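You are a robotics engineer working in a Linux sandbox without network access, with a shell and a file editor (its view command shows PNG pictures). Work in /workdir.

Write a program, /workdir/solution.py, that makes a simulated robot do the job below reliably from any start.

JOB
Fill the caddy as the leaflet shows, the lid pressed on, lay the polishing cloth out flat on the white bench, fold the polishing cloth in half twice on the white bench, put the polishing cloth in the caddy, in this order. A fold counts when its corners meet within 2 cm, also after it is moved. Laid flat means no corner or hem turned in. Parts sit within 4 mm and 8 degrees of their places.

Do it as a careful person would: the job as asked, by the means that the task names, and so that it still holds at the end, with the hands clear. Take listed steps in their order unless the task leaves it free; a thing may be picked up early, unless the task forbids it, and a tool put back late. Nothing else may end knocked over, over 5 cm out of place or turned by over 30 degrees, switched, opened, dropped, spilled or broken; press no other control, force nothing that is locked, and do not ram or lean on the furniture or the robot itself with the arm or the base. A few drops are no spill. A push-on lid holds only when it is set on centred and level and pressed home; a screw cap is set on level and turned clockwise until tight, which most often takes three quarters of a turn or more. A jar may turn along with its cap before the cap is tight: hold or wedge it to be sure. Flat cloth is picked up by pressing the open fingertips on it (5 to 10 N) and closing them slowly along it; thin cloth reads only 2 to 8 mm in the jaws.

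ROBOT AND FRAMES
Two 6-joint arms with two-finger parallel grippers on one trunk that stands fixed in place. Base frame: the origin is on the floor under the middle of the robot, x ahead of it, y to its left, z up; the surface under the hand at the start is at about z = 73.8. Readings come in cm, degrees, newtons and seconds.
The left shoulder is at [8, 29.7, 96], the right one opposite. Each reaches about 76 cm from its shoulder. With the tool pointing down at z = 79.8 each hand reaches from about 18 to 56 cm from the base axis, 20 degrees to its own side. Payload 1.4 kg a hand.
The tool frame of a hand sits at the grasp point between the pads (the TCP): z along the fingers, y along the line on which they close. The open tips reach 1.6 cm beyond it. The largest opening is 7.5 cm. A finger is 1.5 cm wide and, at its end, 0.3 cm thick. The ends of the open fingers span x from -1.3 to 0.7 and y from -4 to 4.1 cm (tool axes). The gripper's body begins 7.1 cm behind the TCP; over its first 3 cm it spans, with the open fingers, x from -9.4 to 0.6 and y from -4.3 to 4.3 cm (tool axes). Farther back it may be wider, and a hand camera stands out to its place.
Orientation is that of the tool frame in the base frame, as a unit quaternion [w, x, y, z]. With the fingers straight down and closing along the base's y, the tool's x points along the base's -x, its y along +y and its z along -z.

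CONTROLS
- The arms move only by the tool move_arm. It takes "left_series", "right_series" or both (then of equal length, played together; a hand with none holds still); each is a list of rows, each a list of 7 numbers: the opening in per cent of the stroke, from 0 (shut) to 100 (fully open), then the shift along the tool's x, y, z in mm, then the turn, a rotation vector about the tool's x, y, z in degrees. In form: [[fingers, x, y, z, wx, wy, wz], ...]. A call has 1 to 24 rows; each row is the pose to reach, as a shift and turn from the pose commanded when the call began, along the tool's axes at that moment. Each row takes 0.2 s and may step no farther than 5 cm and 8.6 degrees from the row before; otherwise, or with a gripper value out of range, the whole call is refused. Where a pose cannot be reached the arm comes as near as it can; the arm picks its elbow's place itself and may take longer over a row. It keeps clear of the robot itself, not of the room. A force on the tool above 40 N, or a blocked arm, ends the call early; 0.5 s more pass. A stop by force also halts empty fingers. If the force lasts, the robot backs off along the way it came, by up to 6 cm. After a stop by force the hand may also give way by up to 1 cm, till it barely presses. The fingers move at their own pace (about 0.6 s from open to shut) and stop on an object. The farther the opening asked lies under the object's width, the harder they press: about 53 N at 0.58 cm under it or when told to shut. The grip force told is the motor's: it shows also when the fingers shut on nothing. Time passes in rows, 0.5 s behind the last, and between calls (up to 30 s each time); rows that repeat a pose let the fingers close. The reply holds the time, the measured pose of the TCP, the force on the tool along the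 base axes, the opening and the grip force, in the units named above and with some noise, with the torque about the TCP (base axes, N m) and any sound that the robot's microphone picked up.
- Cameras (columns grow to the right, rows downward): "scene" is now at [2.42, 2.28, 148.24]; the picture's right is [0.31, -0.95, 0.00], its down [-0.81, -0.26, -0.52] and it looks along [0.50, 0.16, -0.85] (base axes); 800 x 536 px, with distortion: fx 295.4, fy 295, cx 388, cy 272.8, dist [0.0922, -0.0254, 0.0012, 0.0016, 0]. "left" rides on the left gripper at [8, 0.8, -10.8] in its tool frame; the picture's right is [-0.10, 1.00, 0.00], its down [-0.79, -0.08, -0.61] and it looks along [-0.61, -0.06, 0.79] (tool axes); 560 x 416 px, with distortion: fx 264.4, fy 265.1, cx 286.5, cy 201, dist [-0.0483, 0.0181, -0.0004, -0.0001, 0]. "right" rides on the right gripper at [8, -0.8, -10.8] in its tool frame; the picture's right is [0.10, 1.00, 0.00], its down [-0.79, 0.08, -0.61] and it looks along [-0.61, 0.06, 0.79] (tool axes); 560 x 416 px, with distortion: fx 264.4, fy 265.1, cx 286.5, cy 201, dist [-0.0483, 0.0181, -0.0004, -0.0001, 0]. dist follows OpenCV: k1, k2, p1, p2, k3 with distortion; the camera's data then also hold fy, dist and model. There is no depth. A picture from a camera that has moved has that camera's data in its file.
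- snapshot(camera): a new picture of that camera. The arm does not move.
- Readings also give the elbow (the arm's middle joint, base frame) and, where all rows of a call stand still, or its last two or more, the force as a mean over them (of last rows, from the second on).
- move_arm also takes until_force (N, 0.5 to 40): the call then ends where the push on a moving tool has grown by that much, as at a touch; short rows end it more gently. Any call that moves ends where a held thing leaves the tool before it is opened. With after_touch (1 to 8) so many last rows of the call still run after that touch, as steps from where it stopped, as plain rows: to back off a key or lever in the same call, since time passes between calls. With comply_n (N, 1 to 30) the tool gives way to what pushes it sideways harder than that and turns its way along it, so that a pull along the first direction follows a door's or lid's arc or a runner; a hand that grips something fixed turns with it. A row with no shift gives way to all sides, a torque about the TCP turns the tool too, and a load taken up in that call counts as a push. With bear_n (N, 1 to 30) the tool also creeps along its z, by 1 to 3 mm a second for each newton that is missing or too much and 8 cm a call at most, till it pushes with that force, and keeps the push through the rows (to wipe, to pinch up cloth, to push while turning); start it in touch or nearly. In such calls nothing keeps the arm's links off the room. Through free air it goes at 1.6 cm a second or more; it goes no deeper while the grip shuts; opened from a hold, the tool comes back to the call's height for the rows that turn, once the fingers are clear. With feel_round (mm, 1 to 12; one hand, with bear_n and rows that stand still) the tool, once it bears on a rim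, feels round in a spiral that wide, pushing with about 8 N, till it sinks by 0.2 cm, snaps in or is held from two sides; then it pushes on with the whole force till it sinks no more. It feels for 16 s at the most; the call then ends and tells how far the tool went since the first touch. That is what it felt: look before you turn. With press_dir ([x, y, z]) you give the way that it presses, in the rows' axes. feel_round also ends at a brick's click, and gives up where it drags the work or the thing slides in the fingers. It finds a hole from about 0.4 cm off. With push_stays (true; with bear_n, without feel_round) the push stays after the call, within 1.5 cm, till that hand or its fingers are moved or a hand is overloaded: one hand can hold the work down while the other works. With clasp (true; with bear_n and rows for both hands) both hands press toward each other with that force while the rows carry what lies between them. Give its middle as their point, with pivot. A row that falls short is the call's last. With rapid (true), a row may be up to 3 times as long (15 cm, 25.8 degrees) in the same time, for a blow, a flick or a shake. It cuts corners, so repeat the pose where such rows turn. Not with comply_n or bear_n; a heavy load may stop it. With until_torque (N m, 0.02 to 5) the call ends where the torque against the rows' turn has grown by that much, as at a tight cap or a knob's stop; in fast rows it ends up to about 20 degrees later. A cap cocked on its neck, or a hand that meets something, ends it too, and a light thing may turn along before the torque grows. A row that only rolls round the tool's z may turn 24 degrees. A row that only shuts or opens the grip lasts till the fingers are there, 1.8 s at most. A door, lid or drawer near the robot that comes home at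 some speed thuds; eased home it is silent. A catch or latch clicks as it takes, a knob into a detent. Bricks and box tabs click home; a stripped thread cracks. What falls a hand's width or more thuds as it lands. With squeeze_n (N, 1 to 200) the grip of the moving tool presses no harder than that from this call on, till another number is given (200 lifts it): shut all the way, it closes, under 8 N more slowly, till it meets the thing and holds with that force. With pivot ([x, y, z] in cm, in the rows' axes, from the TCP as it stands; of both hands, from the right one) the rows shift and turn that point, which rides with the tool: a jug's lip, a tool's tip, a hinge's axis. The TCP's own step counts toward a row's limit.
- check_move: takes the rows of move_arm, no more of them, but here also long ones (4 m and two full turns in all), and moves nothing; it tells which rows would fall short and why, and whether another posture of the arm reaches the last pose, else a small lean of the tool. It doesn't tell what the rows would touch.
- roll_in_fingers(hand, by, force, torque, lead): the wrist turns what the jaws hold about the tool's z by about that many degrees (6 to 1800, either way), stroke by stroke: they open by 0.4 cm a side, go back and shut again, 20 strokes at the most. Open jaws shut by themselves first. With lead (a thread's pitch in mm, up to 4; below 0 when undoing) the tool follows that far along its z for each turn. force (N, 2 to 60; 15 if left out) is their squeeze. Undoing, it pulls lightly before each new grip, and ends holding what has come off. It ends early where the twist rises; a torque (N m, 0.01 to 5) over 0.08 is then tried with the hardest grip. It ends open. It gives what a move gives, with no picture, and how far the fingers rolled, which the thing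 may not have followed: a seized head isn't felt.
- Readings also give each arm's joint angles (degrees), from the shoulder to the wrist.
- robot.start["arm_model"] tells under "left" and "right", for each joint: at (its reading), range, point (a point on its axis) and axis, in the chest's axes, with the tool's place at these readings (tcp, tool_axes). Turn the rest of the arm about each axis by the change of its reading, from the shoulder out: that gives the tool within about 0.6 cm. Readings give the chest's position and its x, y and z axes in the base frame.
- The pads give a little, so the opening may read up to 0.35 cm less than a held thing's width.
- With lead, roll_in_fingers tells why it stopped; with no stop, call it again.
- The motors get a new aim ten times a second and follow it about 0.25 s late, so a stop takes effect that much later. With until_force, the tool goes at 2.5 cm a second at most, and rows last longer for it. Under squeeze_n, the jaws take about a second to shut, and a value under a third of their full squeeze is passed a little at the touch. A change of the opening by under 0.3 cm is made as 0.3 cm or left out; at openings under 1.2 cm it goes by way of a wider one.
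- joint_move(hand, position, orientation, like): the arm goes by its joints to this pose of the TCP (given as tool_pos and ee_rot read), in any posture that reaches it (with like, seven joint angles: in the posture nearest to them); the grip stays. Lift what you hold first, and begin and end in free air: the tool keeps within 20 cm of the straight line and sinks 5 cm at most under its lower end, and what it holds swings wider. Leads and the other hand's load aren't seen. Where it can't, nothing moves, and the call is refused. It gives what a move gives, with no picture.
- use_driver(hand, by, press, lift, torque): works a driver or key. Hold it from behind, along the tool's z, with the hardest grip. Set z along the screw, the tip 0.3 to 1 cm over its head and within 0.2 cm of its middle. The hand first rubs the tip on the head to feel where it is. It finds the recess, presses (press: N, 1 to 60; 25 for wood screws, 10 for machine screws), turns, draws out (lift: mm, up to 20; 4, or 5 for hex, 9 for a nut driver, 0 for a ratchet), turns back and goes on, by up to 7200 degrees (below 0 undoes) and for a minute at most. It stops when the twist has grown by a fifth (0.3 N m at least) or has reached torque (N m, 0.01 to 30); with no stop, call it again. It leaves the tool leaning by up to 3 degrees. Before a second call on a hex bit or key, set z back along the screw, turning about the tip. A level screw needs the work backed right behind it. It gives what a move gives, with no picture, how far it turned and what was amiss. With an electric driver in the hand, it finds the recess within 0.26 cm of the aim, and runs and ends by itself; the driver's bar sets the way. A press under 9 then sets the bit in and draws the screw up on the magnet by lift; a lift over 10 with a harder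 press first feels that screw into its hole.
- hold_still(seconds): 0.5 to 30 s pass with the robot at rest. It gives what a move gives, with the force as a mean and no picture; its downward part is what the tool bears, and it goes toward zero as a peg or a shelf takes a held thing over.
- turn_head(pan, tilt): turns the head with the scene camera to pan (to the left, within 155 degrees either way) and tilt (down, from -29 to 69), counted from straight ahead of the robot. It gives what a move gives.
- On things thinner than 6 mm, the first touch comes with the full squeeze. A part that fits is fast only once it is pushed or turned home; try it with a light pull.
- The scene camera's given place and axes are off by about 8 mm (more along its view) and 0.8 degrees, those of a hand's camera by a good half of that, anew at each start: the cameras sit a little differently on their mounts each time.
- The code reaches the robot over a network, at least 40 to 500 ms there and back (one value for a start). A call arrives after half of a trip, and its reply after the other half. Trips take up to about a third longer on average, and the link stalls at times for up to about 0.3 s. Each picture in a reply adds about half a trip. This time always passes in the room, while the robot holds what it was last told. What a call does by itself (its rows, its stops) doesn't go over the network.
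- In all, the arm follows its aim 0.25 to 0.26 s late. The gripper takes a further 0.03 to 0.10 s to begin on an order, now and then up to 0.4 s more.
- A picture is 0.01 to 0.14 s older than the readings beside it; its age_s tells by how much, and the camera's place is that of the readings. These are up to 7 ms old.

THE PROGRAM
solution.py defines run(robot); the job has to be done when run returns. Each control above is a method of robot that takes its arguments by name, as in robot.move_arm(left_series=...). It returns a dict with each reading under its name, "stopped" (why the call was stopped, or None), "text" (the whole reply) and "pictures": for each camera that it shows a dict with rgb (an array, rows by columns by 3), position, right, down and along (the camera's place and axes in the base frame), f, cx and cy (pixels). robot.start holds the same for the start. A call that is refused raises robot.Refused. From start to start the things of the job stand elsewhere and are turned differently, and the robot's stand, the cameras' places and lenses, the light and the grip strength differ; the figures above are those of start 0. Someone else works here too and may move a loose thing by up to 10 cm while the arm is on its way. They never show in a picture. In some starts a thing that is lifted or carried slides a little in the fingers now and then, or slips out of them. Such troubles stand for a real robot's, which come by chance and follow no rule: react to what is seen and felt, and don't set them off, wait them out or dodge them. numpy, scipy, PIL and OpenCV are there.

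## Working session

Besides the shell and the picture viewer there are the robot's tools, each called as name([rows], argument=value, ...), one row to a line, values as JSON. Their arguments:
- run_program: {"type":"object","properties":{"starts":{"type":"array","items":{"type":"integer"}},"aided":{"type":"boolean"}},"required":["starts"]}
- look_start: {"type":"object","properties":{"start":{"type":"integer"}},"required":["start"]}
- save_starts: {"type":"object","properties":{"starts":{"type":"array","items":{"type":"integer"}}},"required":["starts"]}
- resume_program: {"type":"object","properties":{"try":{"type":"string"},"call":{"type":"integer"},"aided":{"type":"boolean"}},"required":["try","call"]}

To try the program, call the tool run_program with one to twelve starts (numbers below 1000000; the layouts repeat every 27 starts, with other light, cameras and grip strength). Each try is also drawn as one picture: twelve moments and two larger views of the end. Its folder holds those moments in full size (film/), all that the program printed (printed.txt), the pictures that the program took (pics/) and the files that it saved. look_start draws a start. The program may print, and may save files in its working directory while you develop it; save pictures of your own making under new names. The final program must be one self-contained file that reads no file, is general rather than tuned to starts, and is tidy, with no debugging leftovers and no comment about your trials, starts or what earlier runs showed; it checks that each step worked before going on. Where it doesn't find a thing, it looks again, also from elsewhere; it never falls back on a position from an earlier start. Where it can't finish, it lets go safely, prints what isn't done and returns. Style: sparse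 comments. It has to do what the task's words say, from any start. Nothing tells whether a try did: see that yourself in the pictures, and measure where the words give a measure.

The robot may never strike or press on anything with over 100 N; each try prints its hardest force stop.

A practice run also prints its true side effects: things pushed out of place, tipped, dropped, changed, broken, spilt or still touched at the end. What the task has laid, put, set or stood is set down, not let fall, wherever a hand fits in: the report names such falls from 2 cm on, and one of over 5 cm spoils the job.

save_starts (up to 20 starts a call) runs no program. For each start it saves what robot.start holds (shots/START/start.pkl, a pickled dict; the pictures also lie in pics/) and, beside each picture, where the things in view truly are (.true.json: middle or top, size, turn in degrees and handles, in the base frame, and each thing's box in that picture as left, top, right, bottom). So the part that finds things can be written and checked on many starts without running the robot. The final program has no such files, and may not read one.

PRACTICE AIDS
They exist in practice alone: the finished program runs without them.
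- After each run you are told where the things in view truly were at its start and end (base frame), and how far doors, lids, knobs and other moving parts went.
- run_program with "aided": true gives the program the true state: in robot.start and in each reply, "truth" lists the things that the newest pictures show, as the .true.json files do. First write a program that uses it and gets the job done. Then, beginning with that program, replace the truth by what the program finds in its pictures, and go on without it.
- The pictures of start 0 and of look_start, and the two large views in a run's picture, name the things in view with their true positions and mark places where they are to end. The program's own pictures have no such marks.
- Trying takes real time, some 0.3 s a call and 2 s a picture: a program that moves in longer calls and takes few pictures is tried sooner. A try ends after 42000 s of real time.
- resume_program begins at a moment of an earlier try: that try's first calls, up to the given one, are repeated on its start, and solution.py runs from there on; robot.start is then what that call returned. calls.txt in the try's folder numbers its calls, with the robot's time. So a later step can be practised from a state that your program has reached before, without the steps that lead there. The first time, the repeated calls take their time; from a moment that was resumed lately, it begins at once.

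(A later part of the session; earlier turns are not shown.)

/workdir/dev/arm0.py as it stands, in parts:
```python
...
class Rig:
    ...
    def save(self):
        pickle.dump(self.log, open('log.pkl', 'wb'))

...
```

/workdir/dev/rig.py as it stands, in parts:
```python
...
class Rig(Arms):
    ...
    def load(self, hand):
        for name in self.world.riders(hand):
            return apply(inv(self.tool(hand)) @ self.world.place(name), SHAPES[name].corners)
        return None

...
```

run_program(starts=[3,6,8,9,11,15], aided=true)

```text
start 3: the program ran to its end; ended at 152 s after 107 calls; force stops 0; side effects: none; picture: runs/053_start3/film.png
truly, at the start (base frame, cm): caddy middle [38.9, -30.1, 74.5], turned -96.0 degrees; beeswax tin middle [38.7, -8.6, 75.2], turned 177.0 degrees; round wax brush middle [37.3, -0.1, 78.5], turned -103.0 degrees; small oil flask middle [54.3, -4.5, 77.2], turned -39.0 degrees; cork block middle [45.6, -13.1, 75.4], turned -171.0 degrees; tin lid middle [63.9, 1.7, 73.6], turned 84.0 degrees; polishing cloth middle [48.8, 32.1, 75.2], its own corners [[54.7, 28.9, 73.1], [58.0, 35.3, 74.0], [48.8, 36.9, 77.3], [39.2, 24.1, 73.2]], 19% lying open; white bench top [60.6, -2.1, 73.0], turned -96.0 degrees; caddy top [34.9, -29.7, 73.6], turned -96.0 degrees; brush stand middle [52.3, -14.2, 74.2], turned -96.0 degrees
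truly, at the end (base frame, cm): caddy middle [38.9, -30.1, 74.5], turned -96.0 degrees; beeswax tin middle [50.3, -24.1, 75.8], turned 172.0 degrees; round wax brush middle [49.8, -29.2, 79.1], turned -139.0 degrees; small oil flask middle [60.9, -4.6, 74.6], turned -95.0 degrees; cork block middle [45.6, -13.1, 75.4], turned -171.0 degrees; tin lid middle [50.3, -24.1, 77.7], turned 78.0 degrees; polishing cloth middle [48.8, 32.1, 75.2], its own corners [[54.7, 28.9, 73.1], [58.0, 35.3, 74.0], [48.8, 36.9, 77.3], [39.2, 24.1, 73.2]], 19% lying open; white bench top [60.6, -2.1, 73.0], turned -96.0 degrees; caddy top [34.9, -29.7, 73.6], turned -96.0 degrees
Stopped, as no hand can bring the flask to its place. Not packed: flask, cork, cloth.
tin@40 lid@68 brush@92 103:the flask has slipped MEET [16.2  9.9] all 21.9 real 136s

start 6: the program ran to its end; ended at 2367 s after 1430 calls; force stops 0; side effects: none; picture: runs/053_start6/film.png
truly, at the start (base frame, cm): caddy middle [41.1, -39.0, 76.3], turned -96.0 degrees; beeswax tin middle [47.1, -10.5, 77.0], turned -134.0 degrees; round wax brush middle [55.7, -23.1, 80.3], turned -132.0 degrees; small oil flask middle [50.2, 0.3, 79.0], turned -85.0 degrees; cork block middle [42.8, 7.1, 77.2], turned 31.0 degrees; tin lid middle [31.5, -5.5, 75.4], turned 1.0 degrees; polishing cloth middle [41.5, 18.8, 76.9], its own corners [[45.2, 16.0, 74.9], [50.5, 23.3, 75.0], [39.0, 19.3, 80.3], [30.4, 14.9, 74.9]], 26% lying open; white bench top [58.0, -11.7, 74.8], turned -102.0 degrees; caddy top [37.1, -38.6, 75.4], turned -96.0 degrees; brush stand middle [48.6, -23.0, 76.0], turned -102.0 degrees
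truly, at the end (base frame, cm): caddy middle [41.0, -39.0, 76.3], turned -96.0 degrees; beeswax tin middle [52.6, -33.0, 77.6], turned -170.0 degrees; round wax brush middle [52.0, -38.1, 80.9], turned -147.0 degrees; small oil flask middle [51.5, -42.6, 79.6], turned 50.0 degrees; cork block middle [50.9, -47.8, 77.8], turned -97.0 degrees; tin lid middle [52.6, -33.0, 79.5], turned -54.0 degrees; polishing cloth middle [42.6, 5.5, 75.1], its own corners [[36.1, 22.1, 75.1], [44.6, 20.1, 75.1], [36.5, -7.4, 75.3], [30.5, -7.1, 75.3]], 60% lying open; white bench top [58.0, -11.7, 74.8], turned -102.0 degrees; caddy top [37.1, -38.6, 75.4], turned -96.0 degrees
MEET [8.7 6. ] all 30.6 real 3517s

start 8: the program ran to its end; ended at 2455 s after 1475 calls; force stops 0; side effects: none; picture: runs/053_start8/film.png
truly, at the start (base frame, cm): caddy middle [43.3, -35.8, 74.5], turned 95.0 degrees; beeswax tin middle [40.4, -9.2, 75.2], turned -154.0 degrees; round wax brush middle [62.6, -11.0, 78.5], turned -18.0 degrees; small oil flask middle [43.5, -20.6, 77.2], turned 171.0 degrees; cork block middle [62.1, 7.3, 75.4], turned 7.0 degrees; tin lid middle [54.2, 1.4, 73.6], turned 74.0 degrees; polishing cloth middle [45.7, 29.8, 75.1], its own corners [[49.3, 26.7, 73.1], [53.8, 34.4, 76.2], [46.0, 34.9, 74.2], [32.7, 26.7, 73.1]], 24% lying open; white bench top [60.1, -1.3, 73.0], turned -88.0 degrees; caddy top [47.2, -35.4, 73.6], turned 95.0 degrees; brush stand middle [53.6, -14.5, 74.2], turned -88.0 degrees
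truly, at the end (base frame, cm): caddy middle [43.3, -35.8, 74.5], turned 95.0 degrees; beeswax tin middle [33.2, -43.9, 75.8], turned 152.0 degrees; round wax brush middle [32.6, -38.7, 79.1], turned -81.0 degrees; small oil flask middle [32.4, -34.3, 77.8], turned -143.0 degrees; cork block middle [31.8, -29.0, 76.0], turned -83.0 degrees; tin lid middle [33.2, -43.9, 77.7], turned 10.0 degrees; polishing cloth middle [43.1, 6.6, 73.4], its own corners [[40.8, 22.4, 73.1], [31.7, 19.4, 73.7], [35.0, -9.9, 73.3], [39.0, -4.9, 73.9]], 62% lying open; white bench top [60.1, -1.3, 73.0], turned -88.0 degrees; caddy top [47.2, -35.4, 73.6], turned 95.0 degrees
MEET [9.6 6.4] all 32.8 real 3559s

start 9: the program ran to its end; ended at 122 s after 80 calls; force stops 0; side effects: none; picture: runs/053_start9/film.png
truly, at the start (base frame, cm): caddy middle [50.2, -45.2, 75.1], turned -102.0 degrees; beeswax tin middle [47.3, -7.4, 75.8], turned 157.0 degrees; round wax brush middle [47.3, -15.4, 79.1], turned -65.0 degrees; small oil flask middle [56.3, -12.9, 77.8], turned -119.0 degrees; cork block middle [34.8, -8.0, 76.0], turned -176.0 degrees; tin lid middle [68.1, -8.0, 74.2], turned -56.0 degrees; polishing cloth middle [46.3, 16.8, 75.6], its own corners [[48.3, 12.4, 73.7], [53.8, 18.0, 74.5], [46.2, 22.1, 75.3], [32.5, 16.7, 73.7]], 24% lying open; white bench top [63.6, -11.7, 73.6], turned -99.0 degrees; caddy top [46.2, -44.3, 74.2], turned -102.0 degrees; brush stand middle [54.8, -23.5, 74.8], turned -99.0 degrees
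truly, at the end (base frame, cm): caddy middle [50.3, -45.2, 75.1], turned -102.0 degrees; beeswax tin middle [62.4, -40.3, 76.4], turned 86.0 degrees; round wax brush middle [47.3, -15.4, 79.1], turned -65.0 degrees; small oil flask middle [56.3, -12.9, 77.8], turned -119.0 degrees; cork block middle [34.8, -8.0, 76.0], turned -176.0 degrees; tin lid middle [63.1, -40.4, 78.9], turned -71.0 degrees; polishing cloth middle [46.3, 16.8, 75.6], its own corners [[48.3, 12.4, 73.7], [53.8, 18.0, 74.5], [46.2, 22.1, 75.3], [32.5, 16.7, 73.7]], 24% lying open; white bench top [63.6, -11.7, 73.6], turned -99.0 degrees; caddy top [46.3, -44.3, 74.2], turned -102.0 degrees
Stopped, as no hand can bring the lid to its place. Not packed: lid, brush, flask, cork, cloth.
tin@37 77:the lid wasn't where it had been seen MEET [ 7.9 14.8] all 21.4 real 111s

start 11: the program ran to its end; ended at 2708 s after 1674 calls; force stops 0; side effects: none; picture: runs/053_start11/film.png
truly, at the start (base frame, cm): caddy middle [40.9, -38.5, 75.7], turned -95.0 degrees; beeswax tin middle [56.3, -0.8, 76.4], turned -13.0 degrees; round wax brush middle [55.5, -12.2, 79.7], turned -153.0 degrees; small oil flask middle [45.5, -15.3, 78.3], turned 97.0 degrees; cork block middle [29.2, -5.1, 76.6], turned -17.0 degrees; tin lid middle [38.6, -8.2, 74.7], turned 20.0 degrees; polishing cloth middle [49.4, 21.3, 76.5], its own corners [[52.6, 16.6, 74.2], [58.5, 20.8, 76.4], [50.3, 25.4, 80.8], [38.0, 20.9, 74.3]], 20% lying open; white bench top [59.8, -10.3, 74.2], turned -102.0 degrees; caddy top [36.9, -38.2, 74.7], turned -95.0 degrees; brush stand middle [50.3, -21.6, 75.4], turned -102.0 degrees; leaflet middle [76.4, -16.2, 87.4], turned -101.0 degrees
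truly, at the end (base frame, cm): caddy middle [40.9, -38.5, 75.7], turned -95.0 degrees; beeswax tin middle [52.4, -32.3, 77.0], turned -48.0 degrees; round wax brush middle [51.8, -37.5, 80.3], turned 172.0 degrees; small oil flask middle [51.3, -42.0, 78.9], turned 11.0 degrees; cork block middle [51.1, -47.4, 77.2], turned -95.0 degrees; tin lid middle [52.4, -32.3, 78.8], turned -16.0 degrees; polishing cloth middle [43.9, 3.3, 74.4], its own corners [[37.4, 20.2, 74.9], [31.2, -8.4, 74.3], [38.2, -10.9, 75.1], [42.6, 17.1, 74.4]], 61% lying open; white bench top [59.8, -10.3, 74.2], turned -102.0 degrees; caddy top [36.9, -38.2, 74.7], turned -95.0 degrees
MEET [6.1 7.5] all 31.1 real 4029s

start 15: the program ran to its end; ended at 2657 s after 1582 calls; force stops 0; side effects: none; picture: runs/053_start15/film.png
truly, at the start (base frame, cm): caddy middle [42.0, -32.1, 76.4], turned -91.0 degrees; beeswax tin middle [47.7, 8.4, 77.1], turned -109.0 degrees; round wax brush middle [41.1, -14.2, 80.4], turned 171.0 degrees; small oil flask middle [57.3, 1.2, 79.1], turned -19.0 degrees; cork block middle [32.7, -3.9, 77.3], turned -162.0 degrees; tin lid middle [52.4, -6.5, 75.5], turned 87.0 degrees; polishing cloth middle [43.3, 31.1, 77.2], its own corners [[43.6, 26.4, 75.0], [51.1, 28.6, 76.0], [40.0, 34.3, 79.4], [31.0, 33.4, 75.1]], 20% lying open; white bench top [58.6, -1.3, 75.0], turned -89.0 degrees; caddy top [38.0, -32.0, 75.5], turned -91.0 degrees; brush stand middle [51.9, -14.5, 76.1], turned -89.0 degrees
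truly, at the end (base frame, cm): caddy middle [42.0, -32.1, 76.4], turned -91.0 degrees; beeswax tin middle [53.0, -25.3, 77.7], turned -140.0 degrees; round wax brush middle [52.8, -30.4, 81.0], turned 150.0 degrees; small oil flask middle [52.7, -34.9, 79.7], turned 10.0 degrees; cork block middle [52.5, -40.2, 77.9], turned 88.0 degrees; tin lid middle [53.0, -25.3, 79.6], turned 57.0 degrees; polishing cloth middle [42.6, 10.4, 75.2], its own corners [[35.5, 26.7, 75.4], [30.9, -1.3, 75.0], [36.5, -3.3, 75.3], [41.2, 24.5, 76.3]], 61% lying open; white bench top [58.6, -1.3, 75.0], turned -89.0 degrees; caddy top [38.0, -32.0, 75.5], turned -91.0 degrees
MEET [6.2 6. ] all 30.0 real 3906s
```

```bash
cd /workdir && cat dev/body.py dev/rig.py
```

```text
# ---------------------------------------------------------------- the robot's body

STROKE = 7.5
FINGER_OUTLINE = np.array([[0.77, 1.96, -4.86], [0.7, 0.67, -1.58], [0.64, 0.13, 1.55], [0.0, 0, 1.37],
                           [-0.65, 0, 1.26], [-2.12, 0, -0.54], [-4.02, 0, -3.57]])
FINGER_BODY = np.array([[x, y, z] for z, far, thick in (
    (1.4, -0.65, 0.3), (0.6, -1.25, 0.4), (-0.3, -2.0, 0.5), (-1.3, -2.6, 0.7), (-2.4, -3.3, 1.05),
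    (-3.6, -4.05, 1.5), (-5.2, -5.1, 2.15), (-7.1, -6.2, 2.3))
    for x in np.linspace(0.72, far, 3 if z > -2 else 5) for y in (0, thick)])
FINGER_SLIDE = np.vstack([rectangle([-4.3, 0.3, z], [5.1, 2.2]) for z in (-6.8, -9.5)])
PALM = np.array([[x, y, z] for x in np.linspace(-9.4, 0.7, 6) for y in np.linspace(-4.3, 4.3, 5)
                 for z in (-6.9, -10.2) if z > -8 or abs(y) > 4])
CAMERA_SIZE = 1.6
SHELF = Box([23.5, 81, 4])
SHELF_AT = np.array([3.5, 0, 85.6])
BALL = unit([[a, b, c] for a in (-1, 0, 1) for b in (-1, 0, 1) for c in (-1, 0, 1) if a or b or c])


def both_fingers(points, gap):
    return [(points + [0, gap / 2, 0]) * [1, s, 1] for s in (1, -1)]


def gripper_parts(gap):
    return both_fingers(FINGER_BODY, gap) + both_fingers(FINGER_SLIDE, gap) + [PALM]


def tip_drop(R, gap=0.0):
    """How far the lowest point of the fingers lies below the TCP."""
    return -(np.vstack(both_fingers(FINGER_OUTLINE[2:], gap)) @ R[2, :3]).min()


def limbs(hand, q):
    """Upper arm, elbow, forearm, wrist, motor, camera stalk and camera as (end, end, radius)."""
    T, (shoulder, elbow, fore, wrist) = chain(hand, q)
    bend = elbow + rot_z(q[0]) @ rot_y(q[1] + q[2] - 90) @ [5, 0, 5.5]
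    motor, foot, lens = apply(T, [[-4.4, 0, -11], [-2, 0, -12.5], [8.6, 0.8 * SIDE[hand], -11.6]])
    return [(shoulder, elbow, 4.2), (elbow, bend, 5.4), (bend, fore, 4.6), (fore, wrist, 4.8),
            (wrist, motor, 3.4), (foot, lens, 0.8), (lens, lens, CAMERA_SIZE)]


def limb_balls(hand, q):
    a, b, radius = (np.array(v) for v in zip(*limbs(hand, q)))
    t = np.linspace(0, 1, 5)[:, None]
    return (a[:, None] + t * (b - a)[:, None]).reshape(-1, 3), np.repeat(radius, len(t))


def arm_balls(hand, q):
    centres, radii = limb_balls(hand, q)
    return np.c_[np.vstack([centres, apply(fk(hand, q), [[-4.4, 0, -8], [-1, 0, -2]])]), np.r_[radii, 5.5, 2.5]]


def apart(a, b):
    return (spatial.distance.cdist(a[:, :3], b[:, :3]) - a[:, 3:] - b[:, 3]).min()


def row_share(hand, a, b):
    """The step between two sets of joint readings, as a share of the longest row."""
    step = untwist(inv(fk(hand, a)) @ fk(hand, b))
    return max(norm(step[:3]) / 5.0, norm(step[3:]) / 8.6)


class Trouble(Exception):
    """The job can't go on."""


class Slip(Trouble):
    """A step went wrong and may be tried again."""


class Blocked(Slip):
    """A step can't be done with things lying as they do."""


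class Arms:
    """Drives the soft joints. Friction makes each trail its order by a slack, which is learnt on the way."""

    STIFFNESS = np.array([1.3, 1.25, 1.3, 0.37, 0.25, 0.25])

    def __init__(self, robot):
        self.robot = robot
        self.q, self.heard = {}, []
        self.read(robot.start)
        self.order = dict(self.q)
        self.synced = dict.fromkeys(HANDS, False)
        self.way = {hand: np.zeros(6) for hand in HANDS}
        self.lag = {hand: np.c_[np.zeros(6), [0.26, 0.88, 0.56, 0.5, 0.48, 0.38]] for hand in HANDS}
        self.doubt = {hand: np.tile(np.diag([0.1, 0.02]), (6, 1, 1)) for hand in HANDS}
        self.grip = {hand: self.gap(hand) if self.state[hand + "_finger_force"] < 5 else 0.0 for hand in HANDS}

    def read(self, reply):
        if "left_tool_pos" in reply:
            self.state = reply
            for hand in HANDS:
                R = Rotation.from_quat(np.roll(reply[hand + "_ee_rot"], -1)).as_matrix()
                self.q[hand] = ik(hand, pose(R, reply[hand + "_tool_pos"]), False)
        if reply.get("heard"):
            self.heard.append(str(reply["heard"]))
        return reply

    def gap(self, hand):
        return self.state[hand + "_finger_gap"]

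    def sync(self, hand):
        """Makes the commanded pose a known one; for a hand in free air."""
        if not self.synced[hand]:
            q = self.q[hand]
            T = fk(hand, q)
            try:
                reply = self.robot.joint_move(hand=hand, position=T[:3, 3].tolist(),
                                              orientation=np.roll(Rotation.from_matrix(T[:3, :3]).as_quat(), 1).tolist())
            except self.robot.Refused:
                return
            self.read(reply)
            self.order[hand], self.way[hand], self.synced[hand] = q, np.zeros(6), not reply["stopped"]
            self.lag[hand][:, 0] = 0

    def play(self, orders, **options):
        """Plays each hand's (joint orders, opening) rows together. Gives why they ended early, if so."""
        rows = {hand: [(self.order[hand], self.grip[hand])] for hand in orders}
        for k in range(max(map(len, orders.values()))):
            goal = {hand: series[min(k, len(series) - 1)] for hand, series in orders.items()}
            for count in itertools.count(2):
                steps = {hand: np.linspace(rows[hand][-1][0], goal[hand][0], count) for hand in orders}
                if all(row_share(hand, a, b) < 0.93 for hand, qs in steps.items() for a, b in zip(qs, qs[1:])):
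                    break
            for hand, qs in steps.items():
                rows[hand] += [(q, goal[hand][1]) for q in qs[1:]]
        scale = np.repeat([10, 1], 3)
        for first in range(1, max(map(len, rows.values())), 24):
            series = {}
            for hand in orders:
                back = inv(fk(hand, self.order[hand]))
                part = rows[hand][first:first + 24]
                series[hand + "_series"] = [
                    np.r_[np.clip(100 * grip / STROKE, 0, 100), untwist(back @ fk(hand, q)) * scale].tolist()
                    for q, grip in part]
                self.order[hand], self.grip[hand] = part[-1]
            reply = self.read(self.robot.move_arm(**series, **options))
            why = reply["stopped"] or next((f"short: {v}" for k, v in reply.items() if "out of reach" in k), None)
            if why:
                self.synced = dict.fromkeys(HANDS, False)
                for hand in orders:
                    self.order[hand], self.way[hand] = self.q[hand], np.zeros(6)
                return why
        return None

    def follow(self, paths, free=True, **options):
        """Makes the joints themselves follow the rows; learns from where they end up if the hand is free."""
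        orders, moved, start = {}, {}, dict(self.q)
        for hand, path in paths.items():
            at, (sag, slack) = self.q[hand], self.lag[hand].T
            orders[hand], moved[hand] = [], np.zeros(6, bool)
            for q, grip in path:
                going = np.abs(q - at) > 0.04
                self.way[hand] = np.where(going, np.sign(q - at), self.way[hand])
                at = np.where(going, q, at)
                moved[hand] |= going
                orders[hand].append((at + sag + self.way[hand] * slack * np.where(moved[hand], 1, 0.7), grip))
        why = self.play(orders, **options)
        for hand, path in paths.items() if free and not why else []:
            miss, P = path[-1][0] - self.q[hand], self.doubt[hand]
            drift = 0.012 + min(0.003 * norm(self.q[hand] - start[hand]), 0.08) if self.synced[hand] else 1.0
            P += np.array([0.3, 1, 1, 1, 0.4, 0.4])[:, None, None] * np.diag([drift, 0.0003])
            H = np.c_[np.ones(6), self.way[hand]] * moved[hand][:, None]
            spread = (P @ H[..., None])[..., 0]
            gain = spread / ((spread * H).sum(1, keepdims=True) + 0.04 + 0.2 * (self.q[hand][2] < 40))
            self.lag[hand] = np.clip(self.lag[hand] + gain * np.clip(miss, -2.5, 2.5)[:, None], [-3, 0], [3, 1.5])
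            self.synced[hand] &= np.abs(miss).max() < 4
            P -= gain[..., None] * spread[:, None]
        dbg("follow", self, paths, why)
        return why

    def pushing(self, hand, q, force):
        """The orders with which the tool, held at q, pushes with this force."""
        torque = np.degrees(jacobian(hand, q)[:3].T) @ force / 100
        sag, slack = self.lag[hand].T
        return q + sag + torque / self.STIFFNESS + slack * np.clip(torque / self.STIFFNESS, -1, 1) * 0.6


# ---------------------------------------------------------------- looking and moving

class Rig(Arms):
    """The arms and cameras in the room; poses here are true ones, as far as the pictures tell."""

    def __init__(self, robot):
        super().__init__(robot)
        views = {hand: View(robot.snapshot(camera=hand)["pictures"][hand]) for hand in HANDS}
        self.world = World({hand: inv(fk(hand, self.q[hand])) @ views[hand].told for hand in HANDS})
        self.world.q = self.q
        self.white = {}
        self.heap = np.zeros((0, 3))
        self.fingers_seen = {}
        for hand, view in views.items():
            view.hand, view.q = hand, self.q[hand]
            self.fingers_seen[hand] = self.gap(hand) > 7 and self.world.observe_fingers(view, self.gap(hand)) > 0.7

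    @property
    def bench(self):
        return self.world.place("bench")

    def tool(self, hand):
        return self.world.tool(hand, self.q[hand])

    def solve(self, hand, T, strict=True):
        q = ik(hand, T, strict)
        if q is None:
            return None
        q = q - self.world.joint_error(hand, q)
        if strict and ((q < JOINT_MIN) | (q > JOINT_MAX)).any():
            return None
        return np.clip(q, JOINT_MIN, JOINT_MAX)

    def look(self, hand=None):
        camera = hand or "scene"
        view = View(self.robot.snapshot(camera=camera)["pictures"][camera])
        view.hand = hand
        if hand:
            view.q = self.q[hand]
            self.world.arm_moved(hand, view.q)
            if not self.fingers_seen[hand] and self.gap(hand) > 4 and not self.world.riders(hand):
                self.fingers_seen[hand] = self.world.observe_fingers(view, self.gap(hand)) > 0.7
        view.T = self.world.camera(view)
        back = inv(view.T)
        hidden = view.hull(apply(back, SHELF.corners + SHELF_AT), 3) & (hand is None)
        for other in HANDS:
            for points in gripper_parts(self.gap(other)):
                hidden |= view.hull(apply(back @ self.tool(other), points), 4)
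            q = self.q[other] + self.world.joint_error(other, self.q[other])
            for a, b, radius in limbs(other, q) if other != hand else []:
                hidden |= view.hull(apply(back, np.vstack([a + BALL * (radius + 0.7), b + BALL * (radius + 0.7)])), 3)
        view.clear = ~hidden
        if "bench" in self.world.slot:
            self.balance(view)
        dbg("look", self, view)
        return view

    def balance(self, view):
        white, weight = bench_white(view, self.bench, ~self.cover(view, "bench"))
        total, sum_ = self.white.get(view.hand, (1e-3, 1e-3 * np.percentile(view.smooth, 70, axis=(0, 1))))
        self.white[view.hand] = total, sum_ = total + weight, sum_ + weight * white
        view.white = sum_ / total

    def cover(self, view, name):
        """The pixels in which other things stand before this one."""
        def far(thing):
            return norm(self.world.place(thing)[:2, 3] - view.T[:2, 3])

        mask = np.zeros_like(view.clear)
        for other, on in self.world.on.items():
            if other in (name, "leaflet", self.world.on.get(name)) or self.world.on.get(name) in HANDS:
                continue
            if name in ("bench", "caddy") or on in HANDS or far(other) < far(name) - 1:
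                mask |= view.hull(apply(inv(view.T) @ self.world.place(other), SHAPES[other].corners), 2)
        return mask

    def observe(self, view, name, need=0.5, commit=True):
        clear = view.clear
        edge_maps(view)
        view.clear = clear & ~self.cover(view, name)
        support = self.world.observe(view, name, need, commit)
        dbg("observe", self, view, name, support)
        view.clear = clear
        return support

    def in_sight(self, view, name):
        px = view.project(apply(self.world.place(name), np.vstack([P for _, P, _ in SHAPES[name].skin()])))
        return (view.shows(px) * (sample(np.float32(self.cover(view, name)), px) < 0.5)).mean()

    def distance(self, points, skip=(), low=0.0):
        """From points to the walls and to whatever stands on the bench."""
        local = apply(inv(self.bench), points)
        room = np.minimum(BENCH_HALF[0] - local[..., 0], BENCH_HALF[1] - local[..., 1]) - 1.5
        beside = local[..., 1] + BENCH_HALF[1]
        room = np.minimum(room, np.maximum(beside + 1, local[..., 2] - 4))
        room = np.minimum(room, np.maximum(beside + 12, local[..., 2] - 19))
        for name in self.world.on:
            if name in skip or self.world.on[name] in HANDS:
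                continue
            local = apply(inv(self.world.place(name)), points)
            if name == "leaflet":
                top = LEAFLET_FACE[2]
                before = local @ unit([-top[2], 0, top[0]])
                room = np.minimum(room, np.max([before, np.abs(local[..., 1]) - top[1], local[..., 2] - top[2]], 0) - 1)
            else:
                if name == "caddy":
                    in_tray = TRAY_HALF - np.abs(local - TRAY_MIDDLE)[..., :2].max(-1)
                    local[..., 2] += low + np.clip(in_tray, 0, CADDY_TOP - CADDY_FLOOR)
                near = (local[..., 2] ** 2 < 400) & (norm(local[..., :2]) < SHAPES[name].radius + 8)
                room[near] = np.minimum(room[near], SHAPES[name].distance(local[near]))
        if len(self.heap) and "cloth" not in skip:
            room = np.minimum(room, spatial.cKDTree(self.heap).query(points, distance_upper_bound=11)[0] - 2.5)
        return np.minimum(room, 8)

    def room(self, hand, qs, gap, load=None, skip=(), partner=None):
        """The least free space round the arm and its load, for each set of joint readings."""
        qs = [q + self.world.joint_error(hand, q) for q in qs]
        local = np.vstack(gripper_parts(gap))
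        grounded = local[:, 2] > -2
        if load is not None:
            local, grounded = np.vstack([local, load]), np.r_[grounded, np.ones(len(load), bool)]
        balls = [limb_balls(hand, q) for q in qs]
        points = np.array([np.vstack([b, apply(fk(hand, q), local)]) for q, (b, _) in zip(qs, balls)])
        radii = np.r_[balls[0][1], np.zeros(len(local))]
        low = 1.3 * np.r_[0 * balls[0][1], grounded]
        room = (np.minimum(self.distance(points, skip, low), points[..., 2] - self.world.level + low) - radii).min(1)
        outer, size = points[:, 15:], radii[15:] + np.where(radii[15:] == CAMERA_SIZE, 4.0, 1.5)
        own = np.minimum(SHELF.distance(outer - SHELF_AT), norm(outer - arm_root(hand) + UP * 2) - 6) - size
        room = np.minimum(room, own.min(1))
        room = np.minimum(room, (norm(points[..., :2] - [-2, 0]) - radii).min(1) - 6)
        other = OTHER[hand]
        if other not in skip:
            for k, q in enumerate([self.q[other]] * len(qs) if partner is None else partner):
                centres, sizes = limb_balls(other, q)
                jaws = apply(fk(other, q), np.vstack(gripper_parts(self.gap(other)))[::3])
                between = spatial.distance.cdist(points[k], np.vstack([centres, jaws])) - np.r_[sizes, np.ones(len(jaws))]
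                room[k] = min(room[k], (between.min(1) - radii).min() - 3.5)
        return room

    def load(self, hand):
        for name in self.world.riders(hand):
            return apply(inv(self.tool(hand)) @ self.world.place(name), SHAPES[name].corners)
        return None

    def line(self, hand, goal, step=2.0, start=None, ease=True):
        """Joint readings along a straight way."""
        start = self.tool(hand) if start is None else start
        d = untwist(inv(start) @ goal)
        length = max(norm(d[:3]) / step, norm(d[3:]) / (2.2 * step), 0.01)
        t = np.linspace(0, 1, int(np.ceil(length)) + 1)[1:]
        if ease:
            t = np.r_[t[:-1], 1 - 0.25 * t[0], 1]
        return [self.solve(hand, blend(start, goal, k), False) for k in t]

    def go(self, hand, qs, grip=None, **options):
        grip = self.grip[hand] if grip is None else grip
        return self.follow({hand: [(q, grip) for q in qs]}, **options)

    def glide(self, hand, goal, step=1.5, grip=None, **options):
        return self.go(hand, self.line(hand, goal, step), grip, **options)

    def jaws(self, hand, grip, rows=2, **options):
        return self.play({hand: [(self.order[hand], grip)] * rows}, **options)

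    def detours(self, hand, ends):
        """Ways by the joints between two sets of readings, from the lowest to the most roundabout."""
        def through(*stops):
            return np.vstack([np.linspace(a, b, int(np.abs(b - a).max() / 2) + 2) for a, b in zip(stops, stops[1:])])

        for out in (0, 9):
            for height, draw_in in ((0, 0), (8, 0), (12, 0), (16, 0), (20, 0), (25, 0), (25, 0.3), (34, 0.3)):
                sides = []
                for q in ends:
                    T = self.world.tool(hand, q)
                    up = shifted(T, UP * max(0, self.world.level + height - T[2, 3]) + [out * (T[0, 3] < 32), 0, 0])
                    sides.append([q] + self.line(hand, up, 1.5, T, False))
                middle = through(sides[0][-1], sides[1][-1])
                middle += np.outer(np.sin(np.linspace(0, np.pi, len(middle))), [0, -110, 60, 0, 0, 0]) * draw_in
                yield np.vstack([sides[0], middle, sides[1][::-1]])
        dice = np.random.default_rng(0)
        for _ in range(80 * (not self.world.riders(hand))):
            yield through(ends[0], *(0.8 * a + 0.2 * b + dice.normal(0, 18, 6) for a, b in (ends, ends[::-1])), ends[1])

    def route(self, hand, goal, gap, load=None, skip=()):
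        """The first way to the goal that has room to spare, else the one with most room."""
        ends = [self.q[hand], goal]
        tight = self.room(hand, ends, gap, load, skip)
        best = (-np.inf, None)
        for way in self.detours(hand, ends):
            way = np.clip(way, JOINT_MIN, JOINT_MAX)
            tips = np.array([fk(hand, q)[:3, 3] for q in way])
            allowed = np.min([tight[k] + 0.15 * norm(tips - tips[-k]) - 0.3 for k in (0, 1)], 0)
            spare = (self.room(hand, way, gap, load, skip) - np.minimum(allowed, 1.8)).min()
            if spare > best[0]:
                best = (spare, way)
            if spare > 0:
                break
        dbg("route", self, hand, len(best[1]), best[0], tight)
        if best[0] < -1.6:
            raise Blocked(f"the {hand} arm has no free way")
        return thinned(hand, best[1])

    def travel(self, hand, goal, grip=None, load=None, skip=()):
        """Takes a hand to a pose, or to joint readings, round whatever is in its way."""
        goal = goal if goal.ndim == 1 else self.solve(hand, goal, False)
        load = self.load(hand) if load is None else load
        for _ in range(4):
            why = self.go(hand, self.route(hand, goal, max(self.gap(hand), grip or 0), load, skip), grip)
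            if not why and not self.synced[hand] and self.room(hand, [self.q[hand]], self.gap(hand), load)[0] > 1.5:
                self.sync(hand)
            if not why or not why.startswith("short"):
                return why
            # Held off by the robot's own body: lifting the wrist frees the camera.
            self.go(hand, [np.clip(self.q[hand] - [0, 0, 0, 24, 0, 0], JOINT_MIN - 2, JOINT_MAX)])
        return why

    def hides(self, hand, q, watch):
        """The share of the watched points that the arm hides from the head."""
        eye = np.array([2.0, 0.0, 148.0])
        centres, radii = limb_balls(hand, q)
        centres = np.vstack([centres, apply(fk(hand, q), [[-3, 0, -6], [0, 0, -1]])]) - eye
        aside = norm(np.cross(unit(watch - eye)[:, None], centres)) - np.r_[radii, 7, 5]
        return (aside.min(1) < 2.5).mean()

    def park(self, hands=HANDS, watch=None, passing=()):
        """Draws arms back to where they hide least of the watched points, and let the other arm pass."""
        if watch is None:
            watch = plane_grid(self.bench @ pose(p=[-13, 0, 0]), (20, 45), 5).reshape(-1, 3)
        for hand in hands:
            qs = [np.array([heading(self.bench[:3, 0]) + SIDE[hand] * turn, *bend, 0, 0])
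                  for turn in (-25, -10, 5, 25, 50) for bend in ((-48, 100, 80), (-45, 130, 50), (15, 85, 55))]
            qs = [q for q in qs if abs(q[0]) < JOINT_MAX[0]]
            room = self.room(hand, qs, STROKE, skip=[OTHER[hand]])
            cost = [20 * self.hides(hand, q, watch) + max(0, 5 - free) + 0.004 * np.abs(q - self.q[hand]).max()
                    + 0.5 * (q[1] > 0) for q, free in zip(qs, room)]
            for other in passing:
                cost += np.maximum([9 - apart(arm_balls(hand, q), arm_balls(OTHER[hand], other)) for q in qs], 0)
            for k in np.argsort(cost)[:3]:
                with contextlib.suppress(Blocked):
                    if np.abs(qs[k] - self.q[hand]).max() < 5 or not self.travel(hand, qs[k]):
                        break


def thinned(hand, way):
    """As few of the joint readings as make rows of a good length, with a soft end."""
    kept = [way[0]]
    for q, following in zip(way[1:], way[2:]):
        if row_share(hand, kept[-1], following) > 0.82:
            kept.append(q)
    return kept[1:] + [0.25 * kept[-1] + 0.75 * way[-1], way[-1]]
```

```bash
cd /workdir && cat runs/053_start*/printed.txt | grep -h 'PINCH' | head -3; cat runs/053_start*/printed.txt | grep -h 'REL' | head -3; ls runs/053_start6 | head -20; cat dev/lg; cat dev/debug.py | head -70
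```

```text
c1050_top.jpg
c1131_top.jpg
c1199_top.jpg
c1280_top.jpg
c1361_top.jpg
c173_top.jpg
c216_top.jpg
c248_top.jpg
c277_top.jpg
c345_top.jpg
c431_top.jpg
c501_top.jpg
c556_top.jpg
c627_top.jpg
c707_top.jpg
c779_top.jpg
c850_top.jpg
c931_top.jpg
c986_top.jpg
calls.txt
#!/bin/bash
# lg run start from to [exclude]
d=$(ls -d /workdir/runs/$(printf %03d $1)_start$2* | head -1)
awk -v a=$3 -v b=$4 '$1+0>=a&&$1+0<=b' $d/log.txt | grep -v "${5:-zzzz}" | cut -c1-${6:-130} | tr -s ' '


import time as _time, pickle as _pickle, os as _os, traceback as _tb
np.set_printoptions(precision=2, suppress=True, linewidth=200)
_N = {'tin':'beeswax tin','lid':'tin lid','brush':'round wax brush','flask':'small oil flask','cork':'cork block','stand':'brush stand','caddy':'caddy','cloth':'polishing cloth'}
class _D:
    log = None; calls = 0; truth = {}; clock = 0; replies = []; last = {}; notes = []; mates = {}
class Spy:
    def __init__(self, robot):
        self.r = robot; self.start = robot.start; self.Refused = robot.Refused; self.note(robot.start, 'start', {})
    def note(self, r, name, k):
        t = r.get('truth')
        for x in ((t['things'] if isinstance(t, dict) else t) if t else []):
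            _D.truth[x['name'] + ('_top' if 'top' in x else '')] = x
        _D.clock = r.get('clock', _D.clock); _D.last = r
        slim = {a: b for a, b in r.items() if a not in ('pictures', 'text')}
        slim['pictures'] = {c: {a: b for a, b in p.items() if a != 'rgb'} for c, p in r.get('pictures', {}).items()}
        _D.replies.append((name, k, slim))
        odd = {a: b for a, b in slim.items() if b and not a.startswith(('left_', 'right_', 'chest', 'head', 'clock', 'truth', 'pictures', 'arm_model')) and 'joints allow' not in a and 'stops so far' not in a}
        if odd and _D.calls > getattr(_D, 'quiet', 0): _D.quiet = _D.calls + 6 * ('stopped' not in odd); say('  !', str(odd).replace(' hand out of reach, approached as far as the arm can', '')[:110])
    def __getattr__(self, name):
        def f(**k):
            r = getattr(self.r, name)(**k); _D.calls += 1; self.note(r, name, k); return r
        return f
def say(*a):
    if _D.log is None: _D.log = open('log.txt', 'w')
    print('%d %.0fs' % (_D.calls, _D.clock), *[('%.2f' % x if isinstance(x, float) else x) for x in a], file=_D.log, flush=True)
def _err(rig, name):
    t = _D.truth.get(_N.get(name))
    if t is None or name not in rig.world.on: return ''
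    return 'err %s' % (apply(rig.world.place(name), UP * SHAPES[name].height / 2) - t['centre'])
def dbg(kind, rig, *a):
    if kind == 'follow':
        paths, why = a
        say('    follow', *['%s n%d %s' % (h[0], len(p), rig.q[h] - p[-1][0]) for h, p in paths.items()], why or '')
    elif kind == 'look':
        a[0].n = _D.calls; _D.view = a[0]
        _D.replies[-1][2]['view'] = dict(T=a[0].T, white=getattr(a[0], 'white', None), q=dict(rig.q), bench=rig.bench if 'bench' in rig.world.slot else None, tools={h: rig.tool(h) for h in HANDS}, gaps={h: rig.gap(h) for h in HANDS}, clear=np.packbits(a[0].clear), things={n: rig.world.place(n) for n in rig.world.on})
    elif kind == 'observe':
        view, name, support = a
        say('   obs', view.hand, name, float(support), _err(rig, name))
        if support < 0.62:
            im = view.rgb.copy(); im[~view.clear] //= 2
            for p in np.round(edge_pixels(view, SHAPES[name], inv(view.T) @ rig.world.place(name))[1]).astype(int): im[p[1]:p[1] + 2, p[0]:p[0] + 2] = (255, 0, 255)
            cv2.imwrite('o%03d_%s.jpg' % (view.n, name), im[:, :, ::-1])
    elif kind == 'track': say('  track', a[0].hand, a[1], float(a[2]), a[3] is not None and a[3][:3, 3], a[3] is not None and a[3][2, 2] < .9 and 'LYING')
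    elif kind == 'route': say('   route', a[0], a[1], float(a[2]), a[3])
    elif kind == 'plan':
        b = a[1]; say('PLAN', a[0], float(b[0]), *((b[1], b[2].tilt, b[2].azimuth, b[3], b[4] is not None and b[4][:3, 3]) if len(b) > 2 else a[2:]))
    elif kind == 'at': say('  at', a[1], (rig.tool(a[0]) - a[2])[:3, 3], rig.state[a[0] + '_wrist_force'])
    elif kind == 'align': say('  align', *a)
    elif kind == 'say': say('  ', a[1], rig.tool(a[0])[:3, 3], rig.gap(a[0]), rig.state[a[0] + '_wrist_force'])
    elif kind == 'slip': say('SLIP', a[0]); _D.notes.append('%d:%s' % (_D.calls, a[0]))
    elif kind == 'stage':
        say('STAGE', *a); _D.notes.append('%s@%d' % (a[0], _D.calls))
        _pickle.dump({k: v.__dict__ if k == 'world' else v for k, v in rig.__dict__.items() if k not in ('robot', 'state')}, open('state_%s.pkl' % a[0], 'wb'))
    elif kind == 'image': cv2.imwrite('c%03d_%s.jpg' % (_D.calls, a[0]), a[1][:, :, ::-1])
    elif 'dbg_' + kind in globals(): globals()['dbg_' + kind](rig, *a)
    else: say(kind, *a)
_run = run
def run(robot):
    t = _time.time()
    try:
        _run(Spy(robot))
    except Exception:
        say(_tb.format_exc()); print(_tb.format_exc().splitlines()[-1])
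    print(' '.join(_D.notes)[-400:], 'real %.0fs' % (_time.time() - t))
    _pickle.dump(_D.replies, open('replies.pkl', 'wb'))
```

```bash
cd /workdir && cat > dev/t17.py <<'E'
import numpy as np, glob
np.set_printoptions(precision=2, suppress=True, linewidth=200)
P=[];R=[]
for f in sorted(glob.glob('/workdir/runs/053_start*/log.txt')):
    s=int(f.split('start')[1].split('/')[0])
    for l in open(f):
        w=l.split()
        if len(w)>3 and w[2]=='PINCH': P.append([s,w[3]=='left']+list(map(float,w[4:])))
        if len(w)>3 and w[2]=='REL': R.append([s,w[3]=='left']+list(map(float,w[4:])))
P=np.array(P);R=np.array(R);print(P.shape,R.shape)
np.save('/tmp/P',P);np.save('/tmp/R',R)
names='s left nth aside bite bank force half lift roll shove tilt halfgap gap'.split()
g=P[:,-1]
print(np.histogram(g,[0,.07,.165,.2,.3,.4,.55,9])[0])
for s in set(P[:,0]): print(s,np.histogram(g[P[:,0]==s],[0,.07,.165,.2,.3,.4,.55,9])[0])
Q=P[P[:,2]<2]; g=Q[:,-1]
cols={n:Q[:,i] for i,n in enumerate(names[:-1])}; cols['ratio']=Q[:,7]/Q[:,4]; cols['travel']=Q[:,4]+1.1-Q[:,7]
for n,c in list(cols.items())[1:]:
    e=np.unique(np.percentile(c,[0,33,66,100])) if len(set(c))>4 else np.r_[sorted(set(c)),99]
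    print(n.ljust(8),' | '.join('%.1f: n%d m%.2f f%.2f v%.2f'%(a,m.sum(),(g[m]<.07).mean(),((g[m]>=.07)&(g[m]<.165)).mean(),(g[m]>=.165).mean()) for a,b in zip(e,e[1:]) for m in [(c>=a)&(c<b)]))
E
python dev/t17.py
```

```text
(225, 14) (128, 24)
[ 48   5  32 133   0   0   7]
8.0 [13  1  8 32  0  0  0]
11.0 [17  1  6 39  0  0  0]
6.0 [10  2 15 22  0  0  3]
15.0 [ 8  1  3 40  0  0  4]
left     0.0: n106 m0.23 f0.03 v0.75 | 1.0: n103 m0.23 f0.02 v0.75
nth      0.0: n130 m0.26 f0.02 v0.72 | 1.0: n79 m0.18 f0.04 v0.78
aside    1.3: n67 m0.19 f0.03 v0.78 | 1.8: n71 m0.28 f0.00 v0.72 | 2.6: n66 m0.20 f0.05 v0.76
bite     1.5: n69 m0.35 f0.03 v0.62 | 2.2: n69 m0.20 f0.03 v0.77 | 2.8: n70 m0.14 f0.01 v0.84
bank     2.0: n69 m0.22 f0.04 v0.74 | 4.5: n68 m0.25 f0.01 v0.74 | 7.2: n70 m0.21 f0.01 v0.77
force    3.0: n68 m0.31 f0.01 v0.68 | 4.8: n70 m0.21 f0.04 v0.74 | 6.4: n70 m0.17 f0.01 v0.81
half     0.6: n67 m0.28 f0.03 v0.69 | 1.1: n70 m0.20 f0.01 v0.79 | 1.6: n71 m0.21 f0.03 v0.76
lift     0.3: n66 m0.14 f0.05 v0.82 | 0.6: n72 m0.21 f0.00 v0.79 | 1.1: n69 m0.32 f0.03 v0.65
roll     -20.0: n45 m0.20 f0.04 v0.76 | 0.0: n111 m0.23 f0.01 v0.77 | 20.0: n53 m0.26 f0.04 v0.70
shove    0.0: n66 m0.36 f0.02 v0.62 | 0.4: n72 m0.14 f0.04 v0.82 | 0.9: n69 m0.19 f0.01 v0.80
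tilt     12.0: n137 m0.25 f0.01 v0.74 | 24.0: n72 m0.19 f0.04 v0.76
halfgap  0.3: n67 m0.18 f0.03 v0.79 | 1.2: n69 m0.26 f0.03 v0.71 | 1.6: n72 m0.25 f0.01 v0.74
ratio    0.3: n69 m0.19 f0.03 v0.78 | 0.5: n69 m0.20 f0.03 v0.77 | 0.6: n70 m0.30 f0.01 v0.69
travel   1.4: n69 m0.35 f0.01 v0.64 | 1.9: n69 m0.28 f0.01 v0.71 | 2.4: n70 m0.07 f0.04 v0.89
```

```bash
cd /workdir && cat > dev/t18.py <<'E'
import numpy as np
np.set_printoptions(precision=2, suppress=True, linewidth=200)
R=np.load('/tmp/R.npy')
names='s left call gap aside low bank wide moving'.split()
A,B,C,LA,LC=[R[:,9+3*i:12+3*i].copy() for i in range(5)]
for X in (A,B,C,LA,LC): X[:,0]+=R[:,4]
def st(X): return 'med %s mad %s'%(np.median(X,0),1.48*np.median(abs(X-np.median(X,0)),0))+' sd %s'%X.std(0)
for n,X in zip('A B C LA LC dL'.split(),(A,B,C,LA,LC,LC-LA)): print(n,st(X))
for i,n in enumerate(names):
    if n in('call',): continue
    c=R[:,i]
    e=np.unique(np.percentile(c,[0,33,66,100]))+[0,0,0,.01] if len(set(c))>5 and n!='gap' and n!='bank' else np.r_[sorted(set(c)),99] if n not in('gap','bank') else [0,.165,.21,1] if n=='gap' else [0,16,45,60]
    for a,b in zip(e,e[1:]):
        m=(c>=a)&(c<b)
        if m.sum(): print(n.ljust(6),'%5.1f n%3d'%(a,m.sum()),'A',np.median(A[m],0),'B',np.median(B[m],0),B[m].std(0),'C',np.median(C[m],0),C[m].std(0))
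E
python dev/t18.py
```

```text
A med [ 0.8  -0.42  2.9 ] mad [0.66 0.69 1.04] sd [0.72 0.74 1.03]
B med [ 0.94 -2.15  0.5 ] mad [0.69 0.95 0.3 ] sd [0.79 0.97 0.51]
C med [ 0.96 -2.54  0.35] mad [0.81 1.06 0.22] sd [0.92 1.04 0.35]
LA med [ 0.65 -8.91  0.2 ] mad [1.64 1.15 0.15] sd [1.77 1.37 0.42]
LC med [ 0.65 -9.07  0.2 ] mad [1.62 1.15 0.15] sd [1.79 1.4  0.42]
dL med [0. 0. 0.] mad [0.06 0.15 0.  ] sd [0.12 0.29 0.05]
s        6.0 n 32 A [ 0.99 -0.38  3.15] B [ 1.08 -1.77  0.45] [0.78 0.72 0.34] C [ 1.29 -2.04  0.3 ] [0.88 1.02 0.21]
s        8.0 n 32 A [ 0.55 -0.54  3.25] B [ 0.84 -1.96  0.75] [0.9  1.05 0.46] C [ 0.85 -2.26  0.5 ] [1.09 1.08 0.38]
s       11.0 n 32 A [ 0.92 -0.29  2.6 ] B [ 0.98 -2.33  0.75] [0.79 0.77 0.67] C [ 1.   -2.63  0.4 ] [0.92 0.75 0.41]
s       15.0 n 32 A [ 0.79 -0.74  2.7 ] B [ 0.84 -2.8   0.3 ] [0.64 0.99 0.43] C [ 0.9  -3.02  0.3 ] [0.68 0.94 0.32]
left     0.0 n 64 A [ 0.9  -0.74  3.  ] B [ 0.85 -2.26  0.5 ] [0.73 1.01 0.54] C [ 0.86 -2.79  0.4 ] [0.83 1.07 0.3 ]
left     1.0 n 64 A [ 0.77 -0.31  2.8 ] B [ 1.06 -2.04  0.45] [0.85 0.89 0.47] C [ 1.09 -2.38  0.3 ] [0.99 0.99 0.39]
gap      0.0 n  5 A [0.71 0.03 3.2 ] B [ 1.17 -1.45  1.1 ] [0.45 1.16 0.48] C [ 1.16 -2.33  0.7 ] [0.37 1.03 0.37]
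gap      0.2 n 40 A [ 0.8 -0.5  2.8] B [ 1.08 -2.1   0.4 ] [0.75 1.1  0.35] C [ 1.04 -2.37  0.3 ] [0.85 1.12 0.24]
gap      0.2 n 83 A [ 0.85 -0.43  2.9 ] B [ 0.82 -2.15  0.6 ] [0.82 0.88 0.55] C [ 0.86 -2.56  0.4 ] [0.96 0.99 0.37]
aside    1.3 n 42 A [ 0.77 -0.34  3.2 ] B [ 1.1  -2.16  0.6 ] [0.8  0.93 0.46] C [ 1.15 -2.45  0.4 ] [0.84 1.11 0.36]
aside    1.8 n 42 A [ 0.84 -0.38  3.05] B [ 0.83 -2.07  0.4 ] [0.86 1.03 0.47] C [ 0.85 -2.25  0.4 ] [1.06 1.06 0.33]
aside    2.5 n 44 A [ 0.79 -0.74  2.45] B [ 0.9  -2.23  0.35] [0.7  0.93 0.59] C [ 0.95 -2.83  0.3 ] [0.82 0.89 0.35]
low      1.5 n 40 A [ 0.76 -0.4   1.9 ] B [ 0.98 -1.77  0.4 ] [0.65 0.75 0.57] C [ 1.   -2.24  0.3 ] [0.84 0.93 0.35]
low      2.5 n 44 A [ 0.84 -0.5   2.85] B [ 0.94 -2.4   0.55] [0.9  0.97 0.46] C [ 1.08 -2.66  0.4 ] [1.03 0.97 0.35]
low      3.3 n 44 A [ 0.86 -0.49  3.65] B [ 0.9  -2.27  0.5 ] [0.79 1.09 0.51] C [ 0.85 -2.82  0.4 ] [0.85 1.15 0.34]
bank     0.0 n 42 A [ 0.77 -0.43  2.8 ] B [ 0.92 -2.38  0.4 ] [0.75 0.78 0.49] C [ 0.86 -2.83  0.35] [0.77 0.8  0.39]
bank    45.0 n 86 A [ 0.86 -0.42  2.9 ] B [ 0.96 -2.04  0.5 ] [0.81 1.04 0.53] C [ 1.03 -2.38  0.35] [0.98 1.11 0.33]
wide     2.5 n 74 A [ 0.77 -0.4   2.85] B [ 0.88 -2.02  0.5 ] [0.81 0.86 0.48] C [ 0.9 -2.3  0.3] [0.9  0.99 0.33]
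wide     5.0 n 54 A [ 0.81 -0.49  2.95] B [ 1.04 -2.42  0.5 ] [0.77 1.08 0.55] C [ 1.03 -2.79  0.4 ] [0.93 1.07 0.38]
moving   0.0 n 72 A [ 0.86 -0.45  2.65] B [ 0.94 -2.16  0.5 ] [0.84 0.88 0.51] C [ 1.06 -2.57  0.35] [0.93 0.94 0.37]
moving   1.0 n 56 A [ 0.78 -0.36  3.1 ] B [ 0.94 -2.08  0.45] [0.73 1.08 0.52] C [ 0.9  -2.43  0.35] [0.89 1.14 0.31]
```

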